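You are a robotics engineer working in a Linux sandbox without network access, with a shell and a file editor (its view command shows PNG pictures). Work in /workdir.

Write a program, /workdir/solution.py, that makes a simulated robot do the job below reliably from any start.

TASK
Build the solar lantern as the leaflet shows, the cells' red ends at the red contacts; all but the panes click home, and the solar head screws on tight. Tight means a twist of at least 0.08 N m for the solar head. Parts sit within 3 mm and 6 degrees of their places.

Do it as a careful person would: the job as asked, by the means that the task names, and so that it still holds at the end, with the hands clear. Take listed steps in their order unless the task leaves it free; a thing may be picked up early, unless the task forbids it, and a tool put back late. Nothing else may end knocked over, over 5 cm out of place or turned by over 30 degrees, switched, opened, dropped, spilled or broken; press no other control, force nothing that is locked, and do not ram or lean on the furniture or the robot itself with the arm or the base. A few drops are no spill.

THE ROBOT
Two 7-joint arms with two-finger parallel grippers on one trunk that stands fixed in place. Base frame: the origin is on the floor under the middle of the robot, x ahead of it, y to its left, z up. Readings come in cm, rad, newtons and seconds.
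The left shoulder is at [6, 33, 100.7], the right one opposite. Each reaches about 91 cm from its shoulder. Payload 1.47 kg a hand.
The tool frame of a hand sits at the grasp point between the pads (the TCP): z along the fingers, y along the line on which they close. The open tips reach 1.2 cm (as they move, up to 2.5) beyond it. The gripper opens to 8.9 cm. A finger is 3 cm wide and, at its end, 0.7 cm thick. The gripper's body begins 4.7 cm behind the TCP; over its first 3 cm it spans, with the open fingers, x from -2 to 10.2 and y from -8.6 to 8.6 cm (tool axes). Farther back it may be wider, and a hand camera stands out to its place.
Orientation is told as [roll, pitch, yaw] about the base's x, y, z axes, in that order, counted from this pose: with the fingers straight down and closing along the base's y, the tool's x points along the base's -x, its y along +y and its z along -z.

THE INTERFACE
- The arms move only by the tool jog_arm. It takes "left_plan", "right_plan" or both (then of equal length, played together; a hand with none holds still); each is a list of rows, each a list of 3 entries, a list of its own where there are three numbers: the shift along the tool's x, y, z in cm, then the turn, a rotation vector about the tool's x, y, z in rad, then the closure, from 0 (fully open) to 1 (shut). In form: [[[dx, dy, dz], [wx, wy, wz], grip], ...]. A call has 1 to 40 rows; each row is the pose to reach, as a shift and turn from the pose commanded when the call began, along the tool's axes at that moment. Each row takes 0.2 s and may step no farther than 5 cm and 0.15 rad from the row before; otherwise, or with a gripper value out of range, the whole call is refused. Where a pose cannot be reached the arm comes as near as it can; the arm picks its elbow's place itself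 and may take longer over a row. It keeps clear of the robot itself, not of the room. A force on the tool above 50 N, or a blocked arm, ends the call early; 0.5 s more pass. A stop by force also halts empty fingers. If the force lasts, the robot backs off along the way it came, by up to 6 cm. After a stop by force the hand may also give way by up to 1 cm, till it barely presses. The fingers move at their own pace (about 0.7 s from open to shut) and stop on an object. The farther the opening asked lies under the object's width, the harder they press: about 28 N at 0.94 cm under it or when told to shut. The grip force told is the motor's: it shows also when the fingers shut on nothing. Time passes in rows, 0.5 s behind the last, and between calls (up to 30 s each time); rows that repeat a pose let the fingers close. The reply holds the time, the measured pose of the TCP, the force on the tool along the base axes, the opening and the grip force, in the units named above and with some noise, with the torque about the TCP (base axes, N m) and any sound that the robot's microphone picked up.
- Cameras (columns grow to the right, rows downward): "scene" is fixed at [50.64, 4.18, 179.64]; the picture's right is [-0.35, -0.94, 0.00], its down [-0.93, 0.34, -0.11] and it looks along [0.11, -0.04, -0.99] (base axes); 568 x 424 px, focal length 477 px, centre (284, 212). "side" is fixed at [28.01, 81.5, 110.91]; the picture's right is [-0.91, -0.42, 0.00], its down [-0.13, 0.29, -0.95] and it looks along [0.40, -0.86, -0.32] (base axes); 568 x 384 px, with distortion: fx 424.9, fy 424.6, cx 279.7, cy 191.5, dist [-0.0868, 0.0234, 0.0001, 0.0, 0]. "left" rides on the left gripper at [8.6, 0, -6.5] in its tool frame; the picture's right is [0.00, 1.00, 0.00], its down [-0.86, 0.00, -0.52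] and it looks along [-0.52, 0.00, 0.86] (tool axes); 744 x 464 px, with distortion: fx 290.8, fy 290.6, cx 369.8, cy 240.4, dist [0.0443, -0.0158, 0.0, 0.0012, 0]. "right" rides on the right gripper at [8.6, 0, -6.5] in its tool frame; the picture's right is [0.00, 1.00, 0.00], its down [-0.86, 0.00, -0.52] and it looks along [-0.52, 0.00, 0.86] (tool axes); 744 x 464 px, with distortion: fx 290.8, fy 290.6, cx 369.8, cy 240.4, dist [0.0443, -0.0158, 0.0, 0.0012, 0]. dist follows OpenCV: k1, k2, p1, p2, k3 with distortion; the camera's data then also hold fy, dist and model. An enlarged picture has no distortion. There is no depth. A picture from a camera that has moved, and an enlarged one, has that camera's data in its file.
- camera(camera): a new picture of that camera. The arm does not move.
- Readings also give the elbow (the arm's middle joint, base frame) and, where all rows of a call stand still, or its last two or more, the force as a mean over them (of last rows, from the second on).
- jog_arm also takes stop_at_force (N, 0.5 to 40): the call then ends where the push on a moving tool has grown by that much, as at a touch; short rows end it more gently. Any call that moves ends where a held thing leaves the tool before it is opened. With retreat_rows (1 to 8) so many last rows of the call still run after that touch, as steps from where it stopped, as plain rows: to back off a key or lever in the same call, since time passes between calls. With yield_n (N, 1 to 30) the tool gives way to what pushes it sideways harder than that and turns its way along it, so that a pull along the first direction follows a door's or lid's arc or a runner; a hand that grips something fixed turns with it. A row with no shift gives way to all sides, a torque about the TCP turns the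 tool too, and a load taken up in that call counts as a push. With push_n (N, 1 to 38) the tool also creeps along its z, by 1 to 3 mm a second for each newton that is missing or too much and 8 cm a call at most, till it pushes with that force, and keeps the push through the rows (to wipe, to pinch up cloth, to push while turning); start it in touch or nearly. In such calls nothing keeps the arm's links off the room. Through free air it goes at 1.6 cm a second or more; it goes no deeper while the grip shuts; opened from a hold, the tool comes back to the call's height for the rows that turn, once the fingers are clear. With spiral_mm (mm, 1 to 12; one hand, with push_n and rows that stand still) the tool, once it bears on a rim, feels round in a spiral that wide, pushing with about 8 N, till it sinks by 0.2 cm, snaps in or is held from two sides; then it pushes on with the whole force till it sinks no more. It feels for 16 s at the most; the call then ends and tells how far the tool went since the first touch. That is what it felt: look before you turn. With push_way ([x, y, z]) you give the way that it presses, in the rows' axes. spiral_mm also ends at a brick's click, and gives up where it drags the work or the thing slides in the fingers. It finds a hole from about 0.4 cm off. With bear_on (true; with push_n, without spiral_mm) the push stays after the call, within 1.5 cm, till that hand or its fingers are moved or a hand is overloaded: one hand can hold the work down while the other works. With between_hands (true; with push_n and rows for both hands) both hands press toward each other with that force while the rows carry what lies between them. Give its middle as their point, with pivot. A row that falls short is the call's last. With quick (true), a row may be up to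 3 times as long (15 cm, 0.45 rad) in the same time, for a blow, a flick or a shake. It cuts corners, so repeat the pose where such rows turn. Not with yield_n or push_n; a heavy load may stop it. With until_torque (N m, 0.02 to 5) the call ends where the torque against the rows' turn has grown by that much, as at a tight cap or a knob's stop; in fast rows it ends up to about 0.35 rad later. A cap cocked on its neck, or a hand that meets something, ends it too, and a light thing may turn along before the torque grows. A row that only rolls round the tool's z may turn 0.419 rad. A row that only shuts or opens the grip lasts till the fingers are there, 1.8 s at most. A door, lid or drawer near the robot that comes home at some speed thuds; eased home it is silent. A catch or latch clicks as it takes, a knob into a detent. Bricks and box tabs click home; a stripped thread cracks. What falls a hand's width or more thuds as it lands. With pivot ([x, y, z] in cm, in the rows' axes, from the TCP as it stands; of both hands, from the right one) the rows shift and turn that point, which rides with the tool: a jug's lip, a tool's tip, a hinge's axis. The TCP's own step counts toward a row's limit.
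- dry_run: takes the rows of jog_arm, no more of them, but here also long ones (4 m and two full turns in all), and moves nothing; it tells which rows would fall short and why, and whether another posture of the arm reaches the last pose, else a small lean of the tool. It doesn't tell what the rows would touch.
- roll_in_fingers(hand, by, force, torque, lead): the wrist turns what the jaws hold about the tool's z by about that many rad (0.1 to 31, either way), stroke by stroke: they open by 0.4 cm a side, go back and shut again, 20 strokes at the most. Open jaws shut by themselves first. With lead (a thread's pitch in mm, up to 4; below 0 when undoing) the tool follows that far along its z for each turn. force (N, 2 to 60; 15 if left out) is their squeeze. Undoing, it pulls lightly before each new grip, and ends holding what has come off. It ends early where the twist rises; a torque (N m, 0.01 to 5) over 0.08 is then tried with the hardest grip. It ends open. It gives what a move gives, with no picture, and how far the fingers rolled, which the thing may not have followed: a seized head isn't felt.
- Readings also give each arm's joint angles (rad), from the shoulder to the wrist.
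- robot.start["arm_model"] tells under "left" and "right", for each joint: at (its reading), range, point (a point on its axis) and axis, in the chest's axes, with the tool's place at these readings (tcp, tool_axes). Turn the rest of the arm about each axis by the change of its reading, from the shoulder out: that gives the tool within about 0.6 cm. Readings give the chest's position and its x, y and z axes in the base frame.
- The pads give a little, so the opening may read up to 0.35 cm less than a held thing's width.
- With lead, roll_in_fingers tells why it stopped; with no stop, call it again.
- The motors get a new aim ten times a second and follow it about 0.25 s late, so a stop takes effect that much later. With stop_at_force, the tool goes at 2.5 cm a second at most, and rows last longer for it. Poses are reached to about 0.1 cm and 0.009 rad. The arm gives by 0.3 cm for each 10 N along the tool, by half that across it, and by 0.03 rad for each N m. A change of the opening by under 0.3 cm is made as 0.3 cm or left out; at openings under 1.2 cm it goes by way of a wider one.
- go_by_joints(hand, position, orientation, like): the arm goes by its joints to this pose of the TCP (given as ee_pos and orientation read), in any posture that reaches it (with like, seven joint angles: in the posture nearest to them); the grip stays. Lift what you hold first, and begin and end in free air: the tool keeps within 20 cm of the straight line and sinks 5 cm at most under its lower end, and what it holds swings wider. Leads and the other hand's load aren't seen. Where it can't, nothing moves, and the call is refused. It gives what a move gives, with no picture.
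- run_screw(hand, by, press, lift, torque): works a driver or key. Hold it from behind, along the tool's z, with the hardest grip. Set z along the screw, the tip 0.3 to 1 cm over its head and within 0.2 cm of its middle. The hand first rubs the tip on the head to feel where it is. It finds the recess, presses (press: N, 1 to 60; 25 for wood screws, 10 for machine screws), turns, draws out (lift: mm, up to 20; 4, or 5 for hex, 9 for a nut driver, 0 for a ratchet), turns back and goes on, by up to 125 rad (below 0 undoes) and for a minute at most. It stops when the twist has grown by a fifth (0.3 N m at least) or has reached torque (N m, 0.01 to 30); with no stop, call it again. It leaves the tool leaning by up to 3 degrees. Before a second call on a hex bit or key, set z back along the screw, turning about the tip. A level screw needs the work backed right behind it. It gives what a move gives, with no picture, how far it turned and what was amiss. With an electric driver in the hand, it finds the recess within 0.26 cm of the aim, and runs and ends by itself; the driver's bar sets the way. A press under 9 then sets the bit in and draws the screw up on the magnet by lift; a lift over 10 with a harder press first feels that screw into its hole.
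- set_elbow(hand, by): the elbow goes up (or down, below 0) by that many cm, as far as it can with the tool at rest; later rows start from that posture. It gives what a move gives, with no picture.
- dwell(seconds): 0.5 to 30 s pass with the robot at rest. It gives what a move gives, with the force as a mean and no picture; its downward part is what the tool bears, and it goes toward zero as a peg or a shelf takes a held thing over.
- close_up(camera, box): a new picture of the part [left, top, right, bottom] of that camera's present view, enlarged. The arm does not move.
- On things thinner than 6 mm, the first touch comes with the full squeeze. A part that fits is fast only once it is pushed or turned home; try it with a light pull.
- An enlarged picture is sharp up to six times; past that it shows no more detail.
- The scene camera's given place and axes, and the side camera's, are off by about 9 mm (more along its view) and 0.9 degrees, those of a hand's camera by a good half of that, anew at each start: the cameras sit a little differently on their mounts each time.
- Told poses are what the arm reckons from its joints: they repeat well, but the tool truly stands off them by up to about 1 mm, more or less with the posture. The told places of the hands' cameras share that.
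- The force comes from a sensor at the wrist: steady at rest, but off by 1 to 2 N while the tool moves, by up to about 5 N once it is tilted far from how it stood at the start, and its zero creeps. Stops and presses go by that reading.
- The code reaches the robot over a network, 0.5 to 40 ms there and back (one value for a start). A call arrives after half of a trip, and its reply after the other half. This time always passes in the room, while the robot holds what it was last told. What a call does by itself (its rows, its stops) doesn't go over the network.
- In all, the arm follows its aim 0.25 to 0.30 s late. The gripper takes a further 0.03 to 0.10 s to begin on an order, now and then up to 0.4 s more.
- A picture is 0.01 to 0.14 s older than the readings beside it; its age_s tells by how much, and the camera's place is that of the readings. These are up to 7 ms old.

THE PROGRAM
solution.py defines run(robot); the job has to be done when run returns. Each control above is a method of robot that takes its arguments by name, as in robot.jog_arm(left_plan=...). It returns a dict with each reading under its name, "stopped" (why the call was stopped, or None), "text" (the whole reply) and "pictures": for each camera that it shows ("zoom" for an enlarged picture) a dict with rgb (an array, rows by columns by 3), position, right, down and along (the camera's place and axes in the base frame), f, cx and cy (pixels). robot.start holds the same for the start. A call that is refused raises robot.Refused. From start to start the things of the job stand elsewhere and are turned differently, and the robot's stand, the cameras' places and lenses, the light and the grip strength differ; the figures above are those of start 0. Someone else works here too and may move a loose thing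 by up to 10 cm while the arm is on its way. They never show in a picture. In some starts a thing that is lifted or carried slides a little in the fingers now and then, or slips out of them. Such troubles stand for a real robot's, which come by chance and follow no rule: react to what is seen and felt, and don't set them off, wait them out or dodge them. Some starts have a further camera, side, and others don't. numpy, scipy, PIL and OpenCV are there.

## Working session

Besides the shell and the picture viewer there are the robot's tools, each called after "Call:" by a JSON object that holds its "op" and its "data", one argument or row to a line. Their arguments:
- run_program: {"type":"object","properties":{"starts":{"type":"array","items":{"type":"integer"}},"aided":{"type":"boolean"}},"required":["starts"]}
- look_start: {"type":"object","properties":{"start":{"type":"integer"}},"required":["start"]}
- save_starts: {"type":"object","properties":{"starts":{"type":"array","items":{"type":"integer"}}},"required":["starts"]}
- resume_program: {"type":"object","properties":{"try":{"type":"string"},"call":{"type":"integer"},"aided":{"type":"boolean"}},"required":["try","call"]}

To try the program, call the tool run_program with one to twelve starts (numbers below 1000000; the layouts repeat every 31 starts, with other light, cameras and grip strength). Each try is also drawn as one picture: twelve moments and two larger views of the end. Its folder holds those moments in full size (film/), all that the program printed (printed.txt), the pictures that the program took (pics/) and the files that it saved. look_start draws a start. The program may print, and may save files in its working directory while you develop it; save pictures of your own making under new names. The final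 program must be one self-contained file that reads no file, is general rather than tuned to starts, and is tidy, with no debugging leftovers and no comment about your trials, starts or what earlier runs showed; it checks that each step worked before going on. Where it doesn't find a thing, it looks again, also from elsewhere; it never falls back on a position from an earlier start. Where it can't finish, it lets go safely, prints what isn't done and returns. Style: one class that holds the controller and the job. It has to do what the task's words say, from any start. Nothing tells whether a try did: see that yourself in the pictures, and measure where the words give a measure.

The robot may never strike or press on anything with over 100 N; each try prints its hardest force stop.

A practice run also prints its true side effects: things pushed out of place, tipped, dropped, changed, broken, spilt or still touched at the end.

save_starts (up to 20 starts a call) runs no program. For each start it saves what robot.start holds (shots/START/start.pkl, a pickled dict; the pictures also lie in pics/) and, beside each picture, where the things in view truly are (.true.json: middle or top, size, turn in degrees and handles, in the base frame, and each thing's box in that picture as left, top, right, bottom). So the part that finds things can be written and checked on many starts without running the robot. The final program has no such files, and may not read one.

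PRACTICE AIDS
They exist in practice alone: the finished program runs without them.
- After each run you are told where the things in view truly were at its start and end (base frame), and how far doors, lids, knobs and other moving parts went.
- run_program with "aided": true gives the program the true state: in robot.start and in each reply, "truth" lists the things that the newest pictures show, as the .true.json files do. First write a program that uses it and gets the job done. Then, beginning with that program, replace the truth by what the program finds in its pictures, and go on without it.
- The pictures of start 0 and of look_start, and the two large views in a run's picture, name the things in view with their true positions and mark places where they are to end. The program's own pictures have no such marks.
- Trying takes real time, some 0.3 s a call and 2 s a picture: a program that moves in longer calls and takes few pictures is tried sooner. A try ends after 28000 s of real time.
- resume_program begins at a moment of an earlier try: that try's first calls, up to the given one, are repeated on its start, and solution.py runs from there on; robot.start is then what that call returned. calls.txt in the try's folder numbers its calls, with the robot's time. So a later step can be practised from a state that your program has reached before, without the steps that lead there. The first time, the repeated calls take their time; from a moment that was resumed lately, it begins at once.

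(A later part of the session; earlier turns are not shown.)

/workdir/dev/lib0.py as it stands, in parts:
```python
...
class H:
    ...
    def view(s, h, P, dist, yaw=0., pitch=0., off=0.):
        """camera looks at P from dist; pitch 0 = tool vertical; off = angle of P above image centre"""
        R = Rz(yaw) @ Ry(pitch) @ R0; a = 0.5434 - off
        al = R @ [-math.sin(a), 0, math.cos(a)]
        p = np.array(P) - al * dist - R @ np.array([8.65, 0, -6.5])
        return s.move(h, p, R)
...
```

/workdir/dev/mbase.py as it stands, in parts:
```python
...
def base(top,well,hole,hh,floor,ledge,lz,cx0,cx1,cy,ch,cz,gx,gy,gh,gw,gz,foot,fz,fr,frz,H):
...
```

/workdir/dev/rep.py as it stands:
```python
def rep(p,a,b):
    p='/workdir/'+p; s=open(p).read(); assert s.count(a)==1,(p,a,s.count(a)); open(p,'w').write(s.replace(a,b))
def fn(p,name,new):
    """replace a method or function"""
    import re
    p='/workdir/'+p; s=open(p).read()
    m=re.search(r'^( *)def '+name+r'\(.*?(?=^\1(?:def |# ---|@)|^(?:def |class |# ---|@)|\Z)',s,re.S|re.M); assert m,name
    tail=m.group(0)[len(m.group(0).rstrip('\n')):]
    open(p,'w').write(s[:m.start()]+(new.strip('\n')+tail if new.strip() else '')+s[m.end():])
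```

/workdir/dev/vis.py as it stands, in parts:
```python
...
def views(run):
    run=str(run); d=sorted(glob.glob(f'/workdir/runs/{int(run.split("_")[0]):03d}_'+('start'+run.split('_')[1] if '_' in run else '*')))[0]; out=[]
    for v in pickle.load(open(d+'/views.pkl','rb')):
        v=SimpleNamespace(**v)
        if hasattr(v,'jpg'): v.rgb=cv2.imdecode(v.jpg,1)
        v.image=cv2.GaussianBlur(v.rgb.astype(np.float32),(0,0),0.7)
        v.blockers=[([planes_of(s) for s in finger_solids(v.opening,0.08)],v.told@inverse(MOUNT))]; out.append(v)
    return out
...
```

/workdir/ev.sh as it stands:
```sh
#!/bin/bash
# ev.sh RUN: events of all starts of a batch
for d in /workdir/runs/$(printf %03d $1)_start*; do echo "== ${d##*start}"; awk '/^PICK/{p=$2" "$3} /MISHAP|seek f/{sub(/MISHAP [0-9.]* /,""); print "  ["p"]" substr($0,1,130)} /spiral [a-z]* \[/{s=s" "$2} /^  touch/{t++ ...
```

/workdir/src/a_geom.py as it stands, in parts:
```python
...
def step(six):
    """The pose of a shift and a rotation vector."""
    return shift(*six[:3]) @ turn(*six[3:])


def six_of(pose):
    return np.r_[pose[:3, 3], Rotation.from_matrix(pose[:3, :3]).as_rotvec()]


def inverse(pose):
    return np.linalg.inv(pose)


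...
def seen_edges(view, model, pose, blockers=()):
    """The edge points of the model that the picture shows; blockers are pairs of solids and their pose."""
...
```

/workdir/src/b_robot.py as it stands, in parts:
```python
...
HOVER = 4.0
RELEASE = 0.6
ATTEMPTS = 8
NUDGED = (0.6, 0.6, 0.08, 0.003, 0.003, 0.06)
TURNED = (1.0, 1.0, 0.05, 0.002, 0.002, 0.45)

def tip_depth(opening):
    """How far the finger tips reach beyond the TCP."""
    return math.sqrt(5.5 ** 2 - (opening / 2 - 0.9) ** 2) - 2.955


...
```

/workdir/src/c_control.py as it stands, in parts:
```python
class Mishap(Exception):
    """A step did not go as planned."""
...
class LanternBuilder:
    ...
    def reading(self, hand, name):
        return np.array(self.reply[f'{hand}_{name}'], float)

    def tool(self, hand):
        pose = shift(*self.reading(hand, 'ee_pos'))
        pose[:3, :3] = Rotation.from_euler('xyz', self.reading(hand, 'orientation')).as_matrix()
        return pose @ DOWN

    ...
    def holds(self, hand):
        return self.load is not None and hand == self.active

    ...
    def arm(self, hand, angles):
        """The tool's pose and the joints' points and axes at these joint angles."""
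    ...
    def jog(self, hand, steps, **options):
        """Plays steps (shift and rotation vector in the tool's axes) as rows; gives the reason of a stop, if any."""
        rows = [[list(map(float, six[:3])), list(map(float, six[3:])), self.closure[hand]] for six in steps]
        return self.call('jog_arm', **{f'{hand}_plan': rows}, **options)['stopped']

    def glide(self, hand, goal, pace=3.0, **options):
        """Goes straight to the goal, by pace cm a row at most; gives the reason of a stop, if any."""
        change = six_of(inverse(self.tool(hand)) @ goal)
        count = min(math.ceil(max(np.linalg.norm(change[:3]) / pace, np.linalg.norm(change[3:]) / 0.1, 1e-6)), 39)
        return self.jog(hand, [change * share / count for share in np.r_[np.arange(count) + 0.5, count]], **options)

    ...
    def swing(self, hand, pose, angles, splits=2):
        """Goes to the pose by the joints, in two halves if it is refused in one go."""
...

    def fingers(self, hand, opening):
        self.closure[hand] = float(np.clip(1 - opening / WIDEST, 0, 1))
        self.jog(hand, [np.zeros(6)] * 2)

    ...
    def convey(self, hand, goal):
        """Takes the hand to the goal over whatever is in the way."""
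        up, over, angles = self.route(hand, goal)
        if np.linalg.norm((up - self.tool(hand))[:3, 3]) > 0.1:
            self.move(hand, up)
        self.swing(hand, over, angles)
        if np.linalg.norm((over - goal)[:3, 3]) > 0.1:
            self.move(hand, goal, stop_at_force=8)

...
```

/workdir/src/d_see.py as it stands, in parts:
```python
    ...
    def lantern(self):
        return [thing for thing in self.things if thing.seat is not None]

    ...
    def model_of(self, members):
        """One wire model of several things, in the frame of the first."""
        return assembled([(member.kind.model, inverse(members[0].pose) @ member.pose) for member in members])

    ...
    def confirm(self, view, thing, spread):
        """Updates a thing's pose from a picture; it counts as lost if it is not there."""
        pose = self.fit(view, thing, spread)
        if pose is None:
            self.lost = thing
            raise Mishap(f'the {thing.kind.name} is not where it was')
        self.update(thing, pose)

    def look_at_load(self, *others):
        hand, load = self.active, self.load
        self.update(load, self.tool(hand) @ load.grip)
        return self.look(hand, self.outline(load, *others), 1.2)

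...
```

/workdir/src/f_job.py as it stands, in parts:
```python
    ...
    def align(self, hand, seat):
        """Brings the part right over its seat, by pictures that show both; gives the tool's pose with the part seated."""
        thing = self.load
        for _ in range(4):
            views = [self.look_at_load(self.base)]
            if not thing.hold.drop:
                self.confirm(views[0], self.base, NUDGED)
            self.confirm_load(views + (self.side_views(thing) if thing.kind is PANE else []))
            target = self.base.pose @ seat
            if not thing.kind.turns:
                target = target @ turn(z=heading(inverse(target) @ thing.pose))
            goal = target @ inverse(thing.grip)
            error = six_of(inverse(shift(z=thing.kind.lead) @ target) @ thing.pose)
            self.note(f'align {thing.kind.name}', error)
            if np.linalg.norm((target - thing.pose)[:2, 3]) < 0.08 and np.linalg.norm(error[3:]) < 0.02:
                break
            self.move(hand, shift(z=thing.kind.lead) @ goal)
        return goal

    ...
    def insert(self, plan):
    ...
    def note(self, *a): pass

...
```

View /workdir/runs/038_start171/film.png

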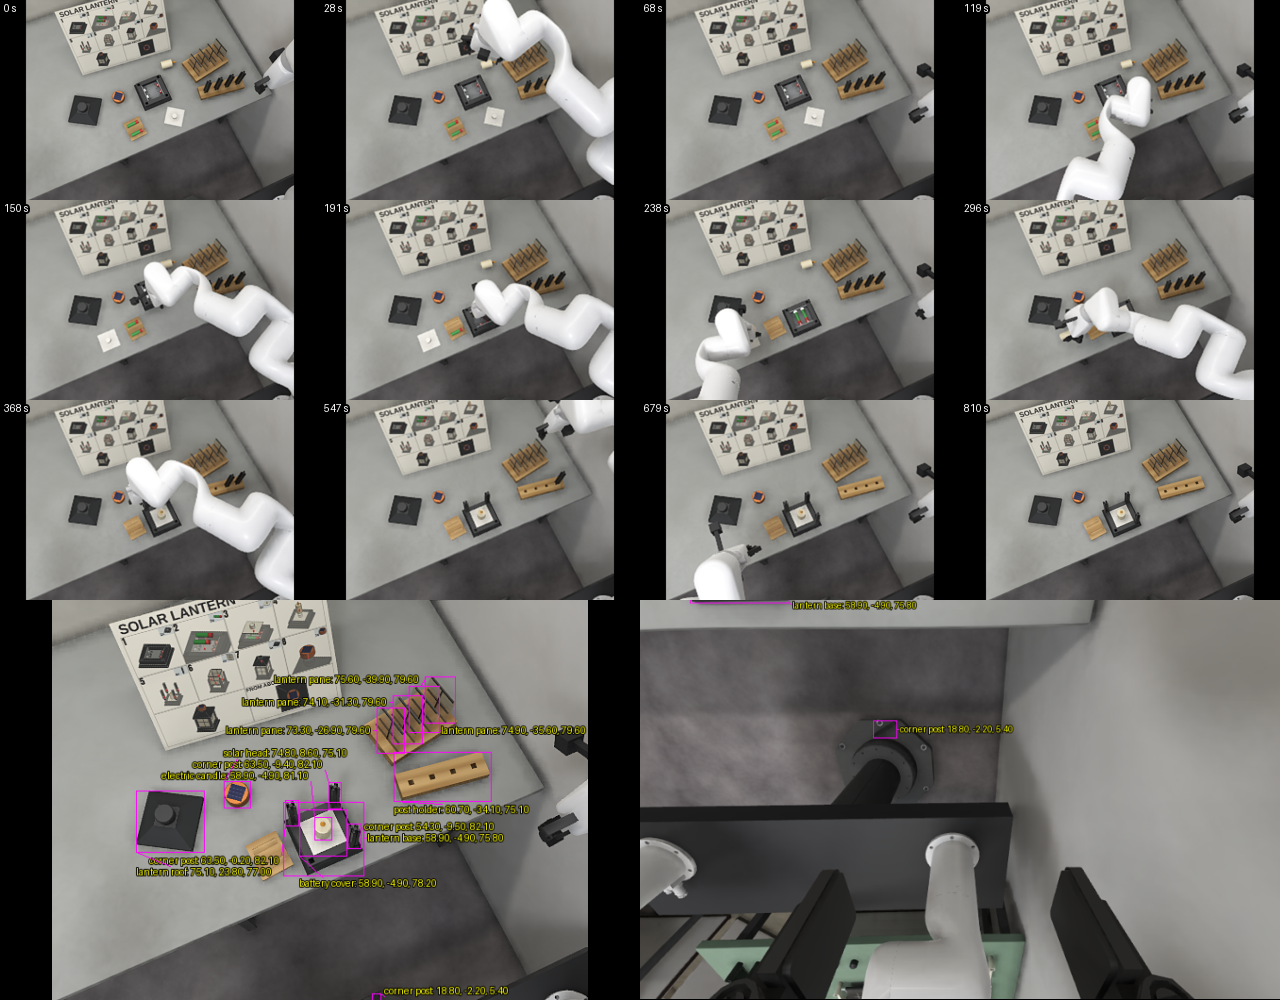

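```bash
cd /workdir && cp -r src /tmp/src_038 && python3 - <<'E'
import sys; sys.path.insert(0,'dev')
from rep import *
rep('src/c_control.py','''    def fingers(self, hand, opening):''','''    def bear(self, hand, angles):
        """Carries the load gently along the way that the joints take to these angles."""
        start = self.reading(hand, 'joint angles')
        slip = six_of(inverse(self.arm(hand, start)[0]) @ self.tool(hand))

        def way(shares):
            return [self.arm(hand, start + (angles - start) * share)[0] @ step(slip * (1 - share)) for share in shares]

        samples = way(np.linspace(0, 1, 11))
        count = 10 * max(rows_for(six_of(inverse(a) @ b), CARRYING_PACE) for a, b in zip(samples, samples[1:]))
        poses = way(eased(count))
        for k in range(0, len(poses), 30):
            stopped = self.jog(hand, [six_of(inverse(self.tool(hand)) @ pose) for pose in poses[k:k + 30]])
            if stopped:
                raise Mishap(stopped)
        self.note('borne', len(poses), slip, self.reading(hand, 'joint angles') - angles)

    def fingers(self, hand, opening):''')
rep('src/c_control.py','''        count = min(math.ceil(max(np.linalg.norm(change[:3]) / pace, np.linalg.norm(change[3:]) / 0.1, 1e-6)), 39)
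        return self.jog(hand, [change * share / count for share in np.r_[np.arange(count) + 0.5, count]], **options)''','''        return self.jog(hand, [change * share for share in eased(min(rows_for(change, pace), 39))], **options)''')
rep('src/c_control.py','''        self.swing(hand, over, angles)
        if np''','''        if self.holds(hand):
            self.bear(hand, angles)
        else:
            self.swing(hand, over, angles)
        if np''')
rep('src/b_robot.py','''def tip_depth(opening):''','''def rows_for(change, pace):
    """How many rows a shift and turn takes, at pace cm a row."""
    return max(np.linalg.norm(change[:3]) / pace, np.linalg.norm(change[3:]) / 0.1, 1e-6)


def eased(rows):
    """The shares of a way that so many rows reach, with half a step at either end."""
    count = math.ceil(rows)
    return np.r_[np.arange(count) + 0.5, count] / count


def tip_depth(opening):''')
rep('src/b_robot.py','''RELEASE = 0.6
''','''RELEASE = 0.6
CARRYING_PACE = 1.8
''')
rep('src/f_job.py','''            if not thing.hold.drop:
                self.confirm(views[0], self.base, NUDGED)''','''            if not thing.hold.drop and self.shows_lantern(views[0]):
                self.confirm(views[0], self.base, NUDGED)''')
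rep('src/d_see.py','''    def look_at_load(self, *others):''','''    def shows_lantern(self, view):
        """Tells whether enough of the lantern is in sight to judge by; the roof can hide nearly all of it."""
        members = self.lantern()
        blockers = self.blockers(self.base.pose, members) + view.blockers
        count = len(seen_edges(view, self.model_of(members), self.base.pose, blockers))
        self.note('in sight', count)
        return count > 40

    def look_at_load(self, *others):''')
E
./mk.sh dev/full.py; grep -n "def make_view" -A25 src/b_search.py; grep -h "fit base" -B0 runs/038_start173/log.txt | tail -12
```

```text
44:def make_view(picture, hand, told, mount_error, opening, table):
45-    """A picture with its camera's pose, its colours, and what the fingers hide of it."""
46-    tool, fingers = told @ inverse(MOUNT), finger_solids(opening, 0.08)
47-    image = cv2.GaussianBlur(picture['rgb'].astype(np.float32), (0, 0), 0.7)
48-    view = SimpleNamespace(hand=hand, told=told, pose=told @ mount_error, focal=picture['f'], centre=np.array([picture['cx'], picture['cy']]),
49-                           image=image, open=np.ones(image.shape[:2], bool), blockers=[([planes_of(solid) for solid in fingers], tool)])
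50-    view = masked(view, [(solid, tool) for solid in fingers], 4)
51-    view.colours = colour_layers(view, table)
52-    return view
53-
54-
55-def resting(kind, rest):
56-    """The pose of a thing that lies so on z = 0, its middle over the origin."""
57-    corners = carry(rest, kind.model.corners)
58-    low, high = corners.min(0), corners.max(0)
59-    return shift(*-(low + high)[:2] / 2, -low[2]) @ rest
60-
61-
62-def probes(kind, lie):
63-    """Points on a thing that lies so, with the weights of the colours expected there.
64-
65-    They come in fours: one for each of its two colours, and two beside it, where its main colour should have ended.
66-    """
67-    corners = carry(lie, kind.model.corners)
68-    pitch, floor = max(np.ptp(corners, axis=0).max() / 45, 0.15), corners[:, 2].min()
69-    low, high = corners.min(0) - (3, 3, 0), corners.max(0) + (3, 3, 0)
--
      fit base [100] [-0.02 -0.03 -0.01 -0.   -0.   -0.  ] 0.66
--
      fit base [101] [ 0.02  0.   -0.    0.    0.    0.  ] 1.0
--
      fit base [102] [-0.07  0.   -0.    0.   -0.    0.  ] 0.97
--
      fit base [104] [ 0.07  0.13  0.06 -0.   -0.    0.  ] 0.74
--
      fit base [105] [-0.03 -0.    0.02 -0.    0.   -0.  ] 0.67
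--
      fit base [106] [-0.23 -0.22  0.02 -0.    0.   -0.42] 0.83
```

Call:
{"op": "run_program", "data": {
  "starts": [186,187,188,189,190,191,192,193,194,195,196,204]
}}

```text
start 186: the program ran to its end; ended at 901 s after 415 calls; force stops 0; side effects: none; picture: runs/039_start186/film.png
truly, at the start (base frame, cm): lantern base middle [79.0, -4.8, 75.8], turned 166.0 degrees; lantern pane middle [69.2, -22.8, 79.6], turned -2.0 degrees; lantern pane middle [69.0, -27.2, 79.6], turned -2.0 degrees; lantern pane middle [68.9, -31.6, 79.6], turned -2.0 degrees; lantern pane middle [68.7, -36.0, 79.6], turned -2.0 degrees; rechargeable cell middle [68.7, 20.9, 75.2], turned -86.0 degrees; rechargeable cell middle [72.9, 21.2, 75.2], turned -86.0 degrees; battery cover middle [64.4, 8.8, 74.9], turned -57.0 degrees; electric candle middle [80.0, -19.0, 75.7], turned 23.0 degrees; corner post middle [55.4, -11.8, 80.6], turned -88.0 degrees; corner post middle [55.6, -16.6, 80.6], turned -88.0 degrees; corner post middle [55.7, -21.4, 80.6], turned -88.0 degrees; corner post middle [55.9, -26.2, 80.6], turned -88.0 degrees; lantern roof middle [75.7, 34.8, 77.0], turned -89.0 degrees; solar head middle [58.3, 39.3, 75.1], turned 155.0 degrees; post holder middle [55.7, -19.0, 75.1], turned -88.0 degrees
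truly, at the end (base frame, cm): lantern base middle [59.3, -1.1, 75.8], turned -103.0 degrees; lantern pane middle [63.8, -2.2, 82.7], turned 77.0 degrees; lantern pane middle [58.2, -5.5, 82.7], turned -13.0 degrees; lantern pane middle [60.3, 3.5, 82.7], turned -13.0 degrees; lantern pane middle [54.7, -0.1, 82.7], turned 77.0 degrees; rechargeable cell middle [57.8, -0.7, 76.3], turned -103.0 degrees; rechargeable cell middle [60.9, -1.5, 76.3], turned -103.0 degrees; battery cover middle [59.3, -1.1, 78.2], turned -103.0 degrees; electric candle middle [59.3, -1.1, 81.1], turned 88.0 degrees; corner post middle [62.7, -6.6, 82.1], turned 167.0 degrees; corner post middle [64.8, 2.4, 82.1], turned 167.0 degrees; corner post middle [53.8, -4.5, 82.1], turned -102.0 degrees; corner post middle [55.9, 4.5, 82.1], turned -103.0 degrees; lantern roof middle [59.3, -1.1, 90.1], turned -103.0 degrees; solar head middle [59.3, -1.1, 93.0], turned -58.0 degrees; post holder middle [55.7, -19.1, 75.1], turned -88.0 degrees
The lantern is built.

start 187: the program ran to its end; ended at 863 s after 394 calls; force stops 0; side effects: none; picture: runs/039_start187/film.png
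truly, at the start (base frame, cm): lantern base middle [68.5, 2.8, 75.8], turned -153.0 degrees; lantern pane middle [63.6, -23.9, 79.6], turned -7.0 degrees; lantern pane middle [63.0, -28.2, 79.6], turned -7.0 degrees; lantern pane middle [62.5, -32.6, 79.6], turned -7.0 degrees; lantern pane middle [61.9, -37.0, 79.6], turned -7.0 degrees; rechargeable cell middle [56.2, 21.7, 75.2], turned -113.0 degrees; rechargeable cell middle [60.1, 20.0, 75.2], turned -113.0 degrees; battery cover middle [53.7, 5.0, 74.9], turned 92.0 degrees; electric candle middle [70.2, -15.8, 75.7], turned -18.0 degrees; corner post middle [50.5, -12.7, 80.6], turned -94.0 degrees; corner post middle [50.2, -17.5, 80.6], turned -94.0 degrees; corner post middle [49.9, -22.3, 80.6], turned -94.0 degrees; corner post middle [49.6, -27.1, 80.6], turned -94.0 degrees; lantern roof middle [73.0, 23.0, 77.0], turned 71.0 degrees; solar head middle [59.0, 37.3, 75.1], turned 74.0 degrees; cell rest middle [58.1, 20.9, 74.4], turned -113.0 degrees
truly, at the end (base frame, cm): lantern base middle [56.2, 0.3, 75.8], turned 164.0 degrees; lantern pane middle [60.6, -1.0, 82.7], turned 74.0 degrees; lantern pane middle [54.9, -4.1, 82.7], turned -16.0 degrees; lantern pane middle [57.5, 4.7, 82.7], turned -16.0 degrees; lantern pane middle [51.7, 1.5, 82.7], turned 74.0 degrees; rechargeable cell middle [56.6, 1.8, 76.3], turned 164.0 degrees; rechargeable cell middle [55.7, -1.2, 76.3], turned 164.0 degrees; battery cover middle [56.2, 0.3, 78.2], turned 74.0 degrees; electric candle middle [56.2, 0.3, 81.1], turned 129.0 degrees; corner post middle [59.3, -5.4, 82.1], turned 164.0 degrees; corner post middle [61.9, 3.4, 82.1], turned 164.0 degrees; corner post middle [50.5, -2.8, 82.1], turned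 164.0 degrees; corner post middle [53.1, 6.0, 82.1], turned -106.0 degrees; lantern roof middle [56.2, 0.3, 90.1], turned -17.0 degrees; solar head middle [56.2, 0.3, 93.0], turned 177.0 degrees; post holder middle [50.0, -19.9, 75.1], turned -94.0 degrees
The lantern is built.

start 188: the program ran to its end; ended at 876 s after 396 calls; force stops 0; side effects: none; picture: runs/039_start188/film.png
truly, at the start (base frame, cm): lantern base middle [69.4, -10.1, 75.8], turned -92.0 degrees; lantern pane middle [68.7, -31.6, 79.6], turned 34.0 degrees; lantern pane middle [71.2, -35.2, 79.6], turned 34.0 degrees; lantern pane middle [73.7, -38.8, 79.6], turned 34.0 degrees; lantern pane middle [76.2, -42.4, 79.6], turned 34.0 degrees; rechargeable cell middle [55.6, 5.4, 75.2], turned -80.0 degrees; rechargeable cell middle [59.7, 6.2, 75.2], turned -80.0 degrees; battery cover middle [56.0, -5.4, 74.9], turned 141.0 degrees; electric candle middle [83.1, -13.2, 75.7], turned 156.0 degrees; corner post middle [55.9, -28.8, 80.6], turned -88.0 degrees; corner post middle [56.1, -33.6, 80.6], turned -88.0 degrees; corner post middle [56.3, -38.4, 80.6], turned -88.0 degrees; corner post middle [56.5, -43.2, 80.6], turned -88.0 degrees; lantern roof middle [72.1, 7.6, 77.0], turned 9.0 degrees; solar head middle [60.5, 21.9, 75.1], turned 0.0 degrees; cell rest middle [57.7, 5.8, 74.4], turned -80.0 degrees
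truly, at the end (base frame, cm): lantern base middle [58.0, -7.0, 75.8], turned 170.0 degrees; lantern pane middle [62.5, -7.8, 82.7], turned 80.0 degrees; lantern pane middle [57.2, -11.5, 82.7], turned -10.0 degrees; lantern pane middle [58.8, -2.4, 82.7], turned -10.0 degrees; lantern pane middle [53.4, -6.2, 82.7], turned 80.0 degrees; rechargeable cell middle [58.2, -5.4, 76.3], turned 170.0 degrees; rechargeable cell middle [57.7, -8.5, 76.3], turned 170.0 degrees; battery cover middle [58.0, -7.0, 78.2], turned 170.0 degrees; electric candle middle [58.0, -7.0, 81.1], turned -77.0 degrees; corner post middle [61.7, -12.3, 82.1], turned -100.0 degrees; corner post middle [63.3, -3.2, 82.1], turned -100.0 degrees; corner post middle [52.6, -10.7, 82.1], turned -100.0 degrees; corner post middle [54.3, -1.6, 82.1], turned -100.0 degrees; lantern roof middle [58.0, -7.0, 90.1], turned -10.0 degrees; solar head middle [58.0, -7.0, 93.0], turned 130.0 degrees; post holder middle [56.2, -36.0, 75.1], turned -88.0 degrees
The lantern is built.

start 189: the program ran to its end; ended at 893 s after 420 calls; force stops 0; side effects: none; picture: runs/039_start189/film.png
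truly, at the start (base frame, cm): lantern base middle [71.9, -3.4, 75.8], turned -128.0 degrees; lantern pane middle [72.2, -23.2, 79.6], turned -15.0 degrees; lantern pane middle [71.0, -27.5, 79.6], turned -15.0 degrees; lantern pane middle [69.9, -31.7, 79.6], turned -15.0 degrees; lantern pane middle [68.8, -36.0, 79.6], turned -15.0 degrees; rechargeable cell middle [52.6, 14.5, 75.2], turned -76.0 degrees; rechargeable cell middle [56.7, 15.5, 75.2], turned -76.0 degrees; battery cover middle [54.3, 4.5, 74.9], turned -93.0 degrees; electric candle middle [56.9, -9.1, 75.7], turned -99.0 degrees; corner post middle [51.4, -22.5, 80.6], turned -84.0 degrees; corner post middle [51.9, -27.3, 80.6], turned -84.0 degrees; corner post middle [52.4, -32.1, 80.6], turned -84.0 degrees; corner post middle [52.9, -36.8, 80.6], turned -84.0 degrees; lantern roof middle [71.6, 14.7, 77.0], turned 19.0 degrees; solar head middle [60.5, 35.0, 75.1], turned 47.0 degrees; post holder middle [52.2, -29.7, 75.1], turned -84.0 degrees
truly, at the end (base frame, cm): lantern base middle [56.1, -8.0, 75.8], turned 163.0 degrees; lantern pane middle [60.5, -9.4, 82.7], turned 73.0 degrees; lantern pane middle [57.3, -3.6, 82.7], turned -17.0 degrees; lantern pane middle [54.8, -12.5, 82.7], turned -17.0 degrees; lantern pane middle [51.6, -6.8, 82.7], turned 73.0 degrees; rechargeable cell middle [55.6, -9.6, 76.3], turned 163.0 degrees; rechargeable cell middle [56.5, -6.5, 76.3], turned 163.0 degrees; battery cover middle [56.1, -8.0, 78.2], turned -107.0 degrees; electric candle middle [56.1, -8.0, 81.1], turned -51.0 degrees; corner post middle [61.8, -5.0, 82.1], turned -107.0 degrees; corner post middle [59.1, -13.8, 82.1], turned -108.0 degrees; corner post middle [53.0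, -2.3, 82.1], turned -107.0 degrees; corner post middle [50.3, -11.1, 82.1], turned -107.0 degrees; lantern roof middle [56.1, -8.0, 90.1], turned -17.0 degrees; solar head middle [56.1, -8.0, 93.0], turned 162.0 degrees; post holder middle [52.1, -29.7, 75.1], turned -84.0 degrees
The lantern is built.

start 190: the program ran to its end; ended at 819 s after 382 calls; force stops 0; side effects: none; picture: runs/039_start190/film.png
truly, at the start (base frame, cm): lantern base middle [65.9, 5.1, 75.8], turned -136.0 degrees; lantern pane middle [64.5, -15.8, 79.6], turned -1.0 degrees; lantern pane middle [64.4, -20.2, 79.6], turned -1.0 degrees; lantern pane middle [64.3, -24.6, 79.6], turned -1.0 degrees; lantern pane middle [64.2, -29.0, 79.6], turned -1.0 degrees; rechargeable cell middle [44.9, 12.6, 75.2], turned -88.0 degrees; rechargeable cell middle [49.1, 12.7, 75.2], turned -88.0 degrees; battery cover middle [46.4, -5.9, 74.9], turned -20.0 degrees; electric candle middle [47.2, 24.1, 75.7], turned -116.0 degrees; corner post middle [53.9, -26.6, 80.6], turned -98.0 degrees; corner post middle [53.3, -31.3, 80.6], turned -98.0 degrees; corner post middle [52.6, -36.1, 80.6], turned -98.0 degrees; corner post middle [52.0, -40.8, 80.6], turned -98.0 degrees; lantern roof middle [61.6, 22.9, 77.0], turned 95.0 degrees; solar head middle [49.2, 35.8, 75.1], turned -165.0 degrees; post holder middle [52.9, -33.7, 75.1], turned -98.0 degrees
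truly, at the end (base frame, cm): lantern base middle [55.9, 0.2, 75.8], turned 170.0 degrees; lantern pane middle [60.5, -0.6, 82.7], turned 80.0 degrees; lantern pane middle [56.7, 4.7, 82.7], turned -10.0 degrees; lantern pane middle [55.1, -4.4, 82.7], turned -10.0 degrees; lantern pane middle [51.4, 1.0, 82.7], turned 80.0 degrees; rechargeable cell middle [55.6, -1.4, 76.3], turned 170.0 degrees; rechargeable cell middle [56.2, 1.8, 76.3], turned 169.0 degrees; battery cover middle [55.9, 0.2, 78.2], turned -10.0 degrees; electric candle middle [55.9, 0.2, 81.1], turned 34.0 degrees; corner post middle [59.6, -5.2, 82.1], turned 170.0 degrees; corner post middle [61.3, 3.9, 82.1], turned -100.0 degrees; corner post middle [50.5, -3.5, 82.1], turned -100.0 degrees; corner post middle [52.2, 5.5, 82.1], turned 169.0 degrees; lantern roof middle [55.9, 0.2, 90.1], turned 80.0 degrees; solar head middle [55.9, 0.2, 93.0], turned -27.0 degrees; post holder middle [52.9, -33.7, 75.1], turned -98.0 degrees
The lantern is built.

start 191: the program ran to its end; ended at 843 s after 386 calls; force stops 0; side effects: none; picture: runs/039_start191/film.png
truly, at the start (base frame, cm): lantern base middle [73.0, -7.4, 75.8], turned -119.0 degrees; lantern pane middle [71.2, -21.2, 79.6], turned -10.0 degrees; lantern pane middle [70.5, -25.5, 79.6], turned -10.0 degrees; lantern pane middle [69.7, -29.8, 79.6], turned -10.0 degrees; lantern pane middle [68.9, -34.2, 79.6], turned -10.0 degrees; rechargeable cell middle [57.5, 14.1, 75.2], turned -88.0 degrees; rechargeable cell middle [61.7, 14.2, 75.2], turned -88.0 degrees; battery cover middle [57.5, 1.2, 74.9], turned 33.0 degrees; electric candle middle [78.4, 8.8, 75.7], turned -25.0 degrees; corner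 post middle [57.3, -17.9, 80.6], turned -90.0 degrees; corner post middle [57.3, -22.7, 80.6], turned -90.0 degrees; corner post middle [57.3, -27.5, 80.6], turned -90.0 degrees; corner post middle [57.3, -32.3, 80.6], turned -90.0 degrees; lantern roof middle [75.5, 25.4, 77.0], turned -13.0 degrees; solar head middle [63.8, 24.3, 75.1], turned 177.0 degrees; post holder middle [57.3, -25.1, 75.1], turned -90.0 degrees
truly, at the end (base frame, cm): lantern base middle [59.3, -4.0, 75.8], turned -101.0 degrees; lantern pane middle [63.8, -4.9, 82.7], turned 79.0 degrees; lantern pane middle [60.1, 0.5, 82.7], turned -11.0 degrees; lantern pane middle [58.3, -8.6, 82.7], turned -11.0 degrees; lantern pane middle [54.7, -3.2, 82.7], turned 79.0 degrees; rechargeable cell middle [57.7, -3.7, 76.3], turned -101.0 degrees; rechargeable cell middle [60.8, -4.4, 76.3], turned -101.0 degrees; battery cover middle [59.3, -4.0, 78.2], turned -11.0 degrees; electric candle middle [59.3, -4.0, 81.1], turned 67.0 degrees; corner post middle [64.7, -0.4, 82.1], turned 169.0 degrees; corner post middle [62.9, -9.4, 82.1], turned -101.0 degrees; corner post middle [55.7, 1.4, 82.1], turned -102.0 degrees; corner post middle [53.8, -7.6, 82.1], turned -101.0 degrees; lantern roof middle [59.3, -4.0, 90.1], turned -11.0 degrees; solar head middle [59.3, -4.0, 93.0], turned -44.0 degrees; post holder middle [57.3, -25.1, 75.1], turned -90.0 degrees
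The lantern is built.

start 192: the program ran to its end; ended at 779 s after 359 calls; force stops 0; side effects: none; picture: runs/039_start192/film.png
truly, at the start (base frame, cm): lantern base middle [65.2, -7.7, 75.8], turned -4.0 degrees; lantern pane middle [66.2, -22.9, 79.6], turned 11.0 degrees; lantern pane middle [67.1, -27.2, 79.6], turned 11.0 degrees; lantern pane middle [67.9, -31.5, 79.6], turned 11.0 degrees; lantern pane middle [68.7, -35.9, 79.6], turned 11.0 degrees; rechargeable cell middle [50.3, 18.8, 75.2], turned -85.0 degrees; rechargeable cell middle [54.5, 19.1, 75.2], turned -85.0 degrees; battery cover middle [47.0, 5.0, 74.9], turned -77.0 degrees; electric candle middle [65.7, 14.2, 75.7], turned -95.0 degrees; corner post middle [46.3, -19.5, 80.6], turned -74.0 degrees; corner post middle [47.6, -24.2, 80.6], turned -74.0 degrees; corner post middle [48.9, -28.8, 80.6], turned -74.0 degrees; corner post middle [50.3, -33.4, 80.6], turned -74.0 degrees; lantern roof middle [68.2, 29.8, 77.0], turned 73.0 degrees; solar head middle [49.2, 31.8, 75.1], turned 111.0 degrees; post holder middle [48.3, -26.5, 75.1], turned -74.0 degrees
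truly, at the end (base frame, cm): lantern base middle [57.9, -5.9, 75.8], turned -12.0 degrees; lantern pane middle [62.5, -6.8, 82.7], turned 79.0 degrees; lantern pane middle [58.9, -1.4, 82.7], turned -11.0 degrees; lantern pane middle [57.1, -10.4, 82.7], turned -12.0 degrees; lantern pane middle [53.5, -5.0, 82.7], turned 78.0 degrees; rechargeable cell middle [57.6, -7.4, 76.3], turned -12.0 degrees; rechargeable cell middle [58.3, -4.3, 76.3], turned -12.0 degrees; battery cover middle [57.9, -5.9, 78.2], turned -102.0 degrees; electric candle middle [57.9, -5.9, 81.1], turned 56.0 degrees; corner post middle [63.4, -2.3, 82.1], turned -102.0 degrees; corner post middle [61.5, -11.3, 82.1], turned -102.0 degrees; corner post middle [54.4, -0.4, 82.1], turned -102.0 degrees; corner post middle [52.5, -9.4, 82.1], turned -102.0 degrees; lantern roof middle [57.9, -5.9, 90.1], turned -12.0 degrees; solar head middle [57.9, -5.9, 93.0], turned -125.0 degrees; post holder middle [48.3, -26.5, 75.1], turned -74.0 degrees
The lantern is built.

start 193: the program ran to its end; ended at 831 s after 392 calls; force stops 0; side effects: none; picture: runs/039_start193/film.png
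truly, at the start (base frame, cm): lantern base middle [67.5, -7.0, 75.8], turned -7.0 degrees; lantern pane middle [66.6, -20.9, 79.6], turned -1.0 degrees; lantern pane middle [66.6, -25.3, 79.6], turned -1.0 degrees; lantern pane middle [66.5, -29.7, 79.6], turned -1.0 degrees; lantern pane middle [66.4, -34.1, 79.6], turned -1.0 degrees; rechargeable cell middle [44.5, 17.6, 75.2], turned -76.0 degrees; rechargeable cell middle [48.6, 18.6, 75.2], turned -76.0 degrees; battery cover middle [47.8, -3.3, 74.9], turned 118.0 degrees; electric candle middle [54.9, 12.5, 75.7], turned 67.0 degrees; corner post middle [46.3, -24.3, 80.6], turned -52.0 degrees; corner post middle [49.3, -28.1, 80.6], turned -52.0 degrees; corner post middle [52.3, -31.9, 80.6], turned -52.0 degrees; corner post middle [55.2, -35.6, 80.6], turned -52.0 degrees; lantern roof middle [68.0, 22.1, 77.0], turned 105.0 degrees; solar head middle [63.1, 9.3, 75.1], turned -161.0 degrees; cell rest middle [46.6, 18.1, 74.4], turned -76.0 degrees
truly, at the end (base frame, cm): lantern base middle [58.1, -6.0, 75.8], turned -11.0 degrees; lantern pane middle [62.6, -6.9, 82.7], turned 79.0 degrees; lantern pane middle [58.9, -1.5, 82.7], turned -11.0 degrees; lantern pane middle [57.2, -10.5, 82.7], turned -11.0 degrees; lantern pane middle [53.5, -5.2, 82.7], turned 79.0 degrees; rechargeable cell middle [57.8, -7.6, 76.3], turned -11.0 degrees; rechargeable cell middle [58.4, -4.4, 76.3], turned -12.0 degrees; battery cover middle [58.1, -6.0, 78.2], turned 79.0 degrees; electric candle middle [58.1, -6.0, 81.1], turned 57.0 degrees; corner post middle [61.7, -11.4, 82.1], turned -11.0 degrees; corner post middle [63.5, -2.4, 82.1], turned -12.0 degrees; corner post middle [52.7, -9.6, 82.1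], turned -11.0 degrees; corner post middle [54.4, -0.6, 82.1], turned -102.0 degrees; lantern roof middle [58.1, -6.0, 90.1], turned 79.0 degrees; solar head middle [58.1, -6.0, 93.0], turned -11.0 degrees; post holder middle [50.8, -30.0, 75.1], turned -52.0 degrees
The lantern is built.

start 194: the program ran to its end; ended at 849 s after 391 calls; force stops 0; side effects: none; picture: runs/039_start194/film.png
truly, at the start (base frame, cm): lantern base middle [58.5, -1.7, 75.8], turned -93.0 degrees; lantern pane middle [58.1, -20.7, 79.6], turned 1.0 degrees; lantern pane middle [58.2, -25.1, 79.6], turned 1.0 degrees; lantern pane middle [58.2, -29.5, 79.6], turned 1.0 degrees; lantern pane middle [58.3, -33.9, 79.6], turned 1.0 degrees; rechargeable cell middle [45.5, 19.6, 75.2], turned -107.0 degrees; rechargeable cell middle [49.5, 18.4, 75.2], turned -107.0 degrees; battery cover middle [45.2, -2.2, 74.9], turned 65.0 degrees; electric candle middle [58.1, -13.8, 75.7], turned 9.0 degrees; corner post middle [46.5, -16.5, 80.6], turned -89.0 degrees; corner post middle [46.6, -21.3, 80.6], turned -89.0 degrees; corner post middle [46.6, -26.1, 80.6], turned -89.0 degrees; corner post middle [46.7, -30.9, 80.6], turned -89.0 degrees; lantern roof middle [69.7, 15.3, 77.0], turned 94.0 degrees; solar head middle [57.7, 30.2, 75.1], turned 175.0 degrees; post holder middle [46.6, -23.7, 75.1], turned -89.0 degrees
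truly, at the end (base frame, cm): lantern base middle [58.7, -1.6, 75.8], turned -99.0 degrees; lantern pane middle [63.2, -2.3, 82.7], turned 81.0 degrees; lantern pane middle [59.3, 3.0, 82.7], turned -9.0 degrees; lantern pane middle [58.0, -6.1, 82.7], turned -9.0 degrees; lantern pane middle [54.2, -0.9, 82.7], turned 81.0 degrees; rechargeable cell middle [60.3, -1.8, 76.3], turned -99.0 degrees; rechargeable cell middle [57.1, -1.3, 76.3], turned -99.0 degrees; battery cover middle [58.7, -1.6, 78.2], turned 81.0 degrees; electric candle middle [58.7, -1.6, 81.1], turned -110.0 degrees; corner post middle [63.9, 2.3, 82.1], turned 171.0 degrees; corner post middle [62.5, -6.8, 82.1], turned 171.0 degrees; corner post middle [54.8, 3.7, 82.1], turned -99.0 degrees; corner post middle [53.4, -5.4, 82.1], turned -99.0 degrees; lantern roof middle [58.7, -1.6, 90.1], turned 81.0 degrees; solar head middle [58.7, -1.6, 93.0], turned -31.0 degrees; post holder middle [46.6, -23.7, 75.1], turned -89.0 degrees
The lantern is built.

start 195: the program ran to its end; ended at 1752 s after 769 calls; force stops 0; side effects: none; picture: runs/039_start195/film.png
truly, at the start (base frame, cm): lantern base middle [67.9, 7.9, 75.8], turned -25.0 degrees; lantern pane middle [62.5, -19.6, 79.6], turned -1.0 degrees; lantern pane middle [62.4, -24.0, 79.6], turned -1.0 degrees; lantern pane middle [62.3, -28.4, 79.6], turned -1.0 degrees; lantern pane middle [62.3, -32.7, 79.6], turned -1.0 degrees; rechargeable cell middle [49.7, 12.0, 75.2], turned -86.0 degrees; rechargeable cell middle [53.9, 12.3, 75.2], turned -86.0 degrees; battery cover middle [50.9, -5.2, 74.9], turned -77.0 degrees; electric candle middle [61.6, -9.3, 75.7], turned 69.0 degrees;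 corner post middle [51.3, -22.1, 80.6], turned -92.0 degrees; corner post middle [51.2, -26.9, 80.6], turned -92.0 degrees; corner post middle [51.0, -31.7, 80.6], turned -92.0 degrees; corner post middle [50.9, -36.5, 80.6], turned -92.0 degrees; lantern roof middle [69.0, 35.3, 77.0], turned -13.0 degrees; solar head middle [51.5, 22.8, 75.1], turned 119.0 degrees; post holder middle [51.1, -29.3, 75.1], turned -92.0 degrees
truly, at the end (base frame, cm): lantern base middle [53.5, 0.4, 75.8], turned 2.0 degrees; lantern pane middle [58.1, 0.6, 82.7], turned 92.0 degrees; lantern pane middle [53.6, -4.2, 82.7], turned 1.0 degrees; lantern pane middle [53.4, 5.0, 82.7], turned -178.0 degrees; lantern pane middle [54.7, 17.7, 75.7], turned 3.0 degrees; rechargeable cell middle [53.4, 2.0, 76.3], turned 2.0 degrees; rechargeable cell middle [53.5, -1.2, 76.3], turned 1.0 degrees; battery cover middle [53.5, 0.4, 78.2], turned -88.0 degrees; electric candle middle [53.5, 0.4, 81.1], turned 85.0 degrees; corner post middle [58.2, -4.1, 82.1], turned -178.0 degrees; corner post middle [57.9, 5.1, 82.1], turned -88.0 degrees; corner post middle [49.0, -4.4, 82.1], turned -88.0 degrees; corner post middle [48.7, 4.8, 82.1], turned -88.0 degrees; lantern roof middle [69.0, 35.3, 77.0], turned -13.0 degrees; solar head middle [51.5, 23.1, 75.1], turned 120.0 degrees; post holder middle [51.1, -29.3, 75.1], turned -92.0 degrees
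Stopped: the pane does not go in. Not built in: pane, roof, solar head.

start 196: the program ran to its end; ended at 773 s after 349 calls; force stops 0; side effects: none; picture: runs/039_start196/film.png
truly, at the start (base frame, cm): lantern base middle [61.7, -6.2, 75.8], turned 79.0 degrees; lantern pane middle [62.2, -24.0, 79.6], turned -9.0 degrees; lantern pane middle [61.5, -28.3, 79.6], turned -9.0 degrees; lantern pane middle [60.8, -32.7, 79.6], turned -9.0 degrees; lantern pane middle [60.2, -37.0, 79.6], turned -9.0 degrees; rechargeable cell middle [44.3, 16.0, 75.2], turned -81.0 degrees; rechargeable cell middle [48.5, 16.7, 75.2], turned -81.0 degrees; battery cover middle [45.1, 5.8, 74.9], turned 167.0 degrees; electric candle middle [44.9, -9.6, 75.7], turned -18.0 degrees; corner post middle [47.3, -18.4, 80.6], turned -91.0 degrees; corner post middle [47.2, -23.2, 80.6], turned -91.0 degrees; corner post middle [47.1, -28.0, 80.6], turned -91.0 degrees; corner post middle [47.1, -32.8, 80.6], turned -91.0 degrees; lantern roof middle [64.1, 15.3, 77.0], turned -26.0 degrees; solar head middle [64.1, 29.1, 75.1], turned -93.0 degrees; post holder middle [47.2, -25.6, 75.1], turned -91.0 degrees
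truly, at the end (base frame, cm): lantern base middle [58.0, -4.9, 75.8], turned -10.0 degrees; lantern pane middle [62.6, -5.7, 82.7], turned 80.0 degrees; lantern pane middle [57.2, -9.3, 82.7], turned -10.0 degrees; lantern pane middle [58.8, -0.4, 82.7], turned -10.0 degrees; lantern pane middle [53.5, -4.1, 82.7], turned 80.0 degrees; rechargeable cell middle [57.7, -6.5, 76.3], turned -10.0 degrees; rechargeable cell middle [58.3, -3.3, 76.3], turned -10.0 degrees; battery cover middle [58.0, -4.9, 78.2], turned 170.0 degrees; electric candle middle [58.0, -4.9, 81.1], turned -56.0 degrees; corner post middle [61.7, -10.2, 82.1], turned 169.0 degrees; corner post middle [63.4, -1.2, 82.1], turned -100.0 degrees; corner post middle [52.6, -8.6, 82.1], turned -100.0 degrees; corner post middle [54.3, 0.5, 82.1], turned -100.0 degrees; lantern roof middle [58.0, -4.9, 90.1], turned -101.0 degrees; solar head middle [58.0, -4.9, 93.0], turned 39.0 degrees; post holder middle [47.1, -25.6, 75.1], turned -91.0 degrees
The lantern is built.

start 204: the program ran to its end; ended at 958 s after 439 calls; force stops 0; side effects: none; picture: runs/039_start204/film.png
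truly, at the start (base frame, cm): lantern base middle [75.6, -1.6, 75.8], turned -131.0 degrees; lantern pane middle [67.6, -18.5, 79.6], turned 8.0 degrees; lantern pane middle [68.2, -22.9, 79.6], turned 8.0 degrees; lantern pane middle [68.8, -27.2, 79.6], turned 8.0 degrees; lantern pane middle [69.4, -31.6, 79.6], turned 8.0 degrees; rechargeable cell middle [61.5, 17.8, 75.2], turned -69.0 degrees; rechargeable cell middle [65.4, 19.3, 75.2], turned -69.0 degrees; battery cover middle [56.7, -5.0, 74.9], turned -65.0 degrees; electric candle middle [69.3, -42.0, 75.7], turned -69.0 degrees; corner post middle [55.0, -22.5, 80.6], turned -84.0 degrees; corner post middle [55.5, -27.2, 80.6], turned -84.0 degrees; corner post middle [56.0, -32.0, 80.6], turned -84.0 degrees; corner post middle [56.6, -36.8, 80.6], turned -84.0 degrees; lantern roof middle [79.2, 17.0, 77.0], turned -159.0 degrees; solar head middle [58.4, 30.0, 75.1], turned 158.0 degrees; cell rest middle [63.4, 18.5, 74.4], turned -69.0 degrees
truly, at the end (base frame, cm): lantern base middle [59.2, -5.0, 75.8], turned 164.0 degrees; lantern pane middle [63.7, -6.2, 82.7], turned 74.0 degrees; lantern pane middle [58.0, -9.4, 82.7], turned -16.0 degrees; lantern pane middle [60.5, -0.5, 82.7], turned -16.0 degrees; lantern pane middle [54.8, -3.8, 82.7], turned 74.0 degrees; rechargeable cell middle [59.6, -3.4, 76.3], turned 164.0 degrees; rechargeable cell middle [58.8, -6.5, 76.3], turned 164.0 degrees; battery cover middle [59.2, -5.0, 78.2], turned -106.0 degrees; electric candle middle [59.2, -5.0, 81.1], turned 59.0 degrees; corner post middle [62.4, -10.7, 82.1], turned -106.0 degrees; corner post middle [64.9, -1.8, 82.1], turned -106.0 degrees; corner post middle [53.5, -8.1, 82.1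], turned -106.0 degrees; corner post middle [56.1, 0.7, 82.1], turned -106.0 degrees; lantern roof middle [59.2, -5.0, 90.1], turned 164.0 degrees; solar head middle [59.2, -5.0, 93.0], turned -82.0 degrees; post holder middle [55.8, -29.6, 75.1], turned -84.0 degrees
The lantern is built.
```

```bash
cd /workdir && N=6 ./ev.sh 39 | cut -c1-170; grep -h "borne" runs/039_*/log.txt | awk '{print}' | sed 's/\[/ /g; s/\]/ /g' | awk '{m=0; for(i=9;i<=15;i++){v=$i<0?-$i:$i; if(v>m)m=v}; print m, $0}' | sort -rn | head -12;  grep -h "in sight" runs/039_*/log.txt | awk '{print $3}' | sort -n | head -20 | tr '\n' ' '
```

```text
== 186
  [roof left]  stopped in row 4 (left hand): the held thing left the tool; the commanded pose is now the measured one
  [roof left]  seek found [70.3  32.67 76.96] [-0. -0.  1.]  None
  touches 14 spirals 
== 187
  touches 14 spirals 
== 188
  [battery cover]  the battery cover is not where it was
  [battery cover]  seek found [ 54.83 -11.87  74.85] [-0.  0.  1.]  None
  touches 14 spirals 
== 189
  [battery cover]  stopped in row 4 (right hand): the held thing left the tool; the commanded pose is now the measured one
  [battery cover]  seek found [54.37  4.43 74.94] [ 0. -0.  1.]  None
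  [battery cover]  the battery cover is not where it was
  [battery cover]  seek found [60.91  3.38 74.94] [0. 0. 1.]  None
  touches 14 spirals 
== 190
  touches 15 spirals 
== 191
  touches 14 spirals 
== 192
  touches 14 spirals 
== 193
  [pane right]  stopped in row 4 (right hand): the held thing left the tool; the commanded pose is now the measured one
  [pane right]  seek found [ 66.55 -24.88  79.4 ] [-0.    0.05  1.  ] stowed None
  touches 14 spirals 
== 194
  [pane right]  stopped in row 4 (right hand): the held thing left the tool; the commanded pose is now the measured one
  [pane right]  seek found [ 58.19 -24.98  79.47] [-0.    0.01  1.  ] stowed None
  [pane right]  stopped in row 2 (right hand): the force on the tool changed by as much as was asked; the commanded pose now lies on the row's l
  [pane right]  seek found [54.25 -1.58 92.79] [ 0.01 -0.02  1.  ]  None
  touches 14 spirals 
== 195
  [pane right]  the pane does not go in
  [pane right]  stopped in row 20 (right hand): the held thing left the tool; the commanded pose is now the measured one
  [pane right]  seek found [69.75  5.9  74.09] [ 0.88 -0.47 -0.  ]  None
  [pane right]  the pane does not go in
  touches 51 spirals 
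== 196
  touches 14 spirals 
== 204
  [battery cover]  stopped in row 3 (left hand): the held thing left the tool; the commanded pose is now the measured one
  [battery cover]  seek found [66.5  38.9  74.92] [-0. -0.  1.]  None
  [base right]  the base is not where it was
  [base right]  seek found [71.35 -4.4  75.72] [-0.  0.  1.]  None
  [base right]  stopped in row 3 (right hand): the held thing left the tool; the commanded pose is now the measured one
  [base right]  seek found [68.48 -2.14 75.74] [-0. -0.  1.]  None
0.7   borne 21   0.05  0.02 -0.04  0.   -0.   -0.     -0.53  0.11  0.7   0.05 -0.44 -0.2   0.23 
0.7   borne 21   0.02  0.11  0.05 -0.    0.    0.     -0.53  0.1   0.7   0.04 -0.39 -0.18  0.21 
0.62   borne 37   0.03  0.02  0.04  0.    0.   -0.     -0.52  0.09  0.62 -0.02 -0.39  0.06  0.25 
0.61   borne 20  -0.02 -0.04 -0.01  0.    0.   -0.     -0.45  0.09  0.61  0.01 -0.51 -0.03  0.29 
0.59   borne 30  -0.02 -0.05  0.05  0.    0.   -0.      0.44  0.08 -0.59 -0.    0.37  0.01 -0.22 
0.49   borne 39   0.04 -0.02  0.02 -0.    0.    0.     -0.4   0.05  0.49  0.03 -0.31 -0.18  0.15 
0.45   borne 37  -0.03  0.   -0.1  -0.   -0.   -0.      0.27  0.05 -0.45 -0.03  0.29  0.15 -0.12 
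0.45   borne 33   0.05  0.   -0.03 -0.    0.    0.     -0.38  0.04  0.45  0.03 -0.23 -0.14  0.11 
0.44   borne 44   0.04 -0.05  0.03  0.    0.   -0.     -0.38  0.04  0.44 -0.02 -0.16  0.15  0.05 
0.41   borne 27  -0.06  0.01  0.02 -0.   -0.   -0.     -0.32  0.03  0.41  0.   -0.22  0.01  0.14 
0.4   borne 33   0.05 -0.02  0.01  0.    0.    0.     -0.33  0.03  0.4  -0.02 -0.19  0.09  0.11 
0.4   borne 20   0.02  0.04 -0.    0.    0.   -0.     -0.37  0.02  0.4   0.01 -0.1  -0.09  0.05 
69 74 74 78 365 368 380 393 527 542 560 561 567 567 581 588 593 599 600 607 
```

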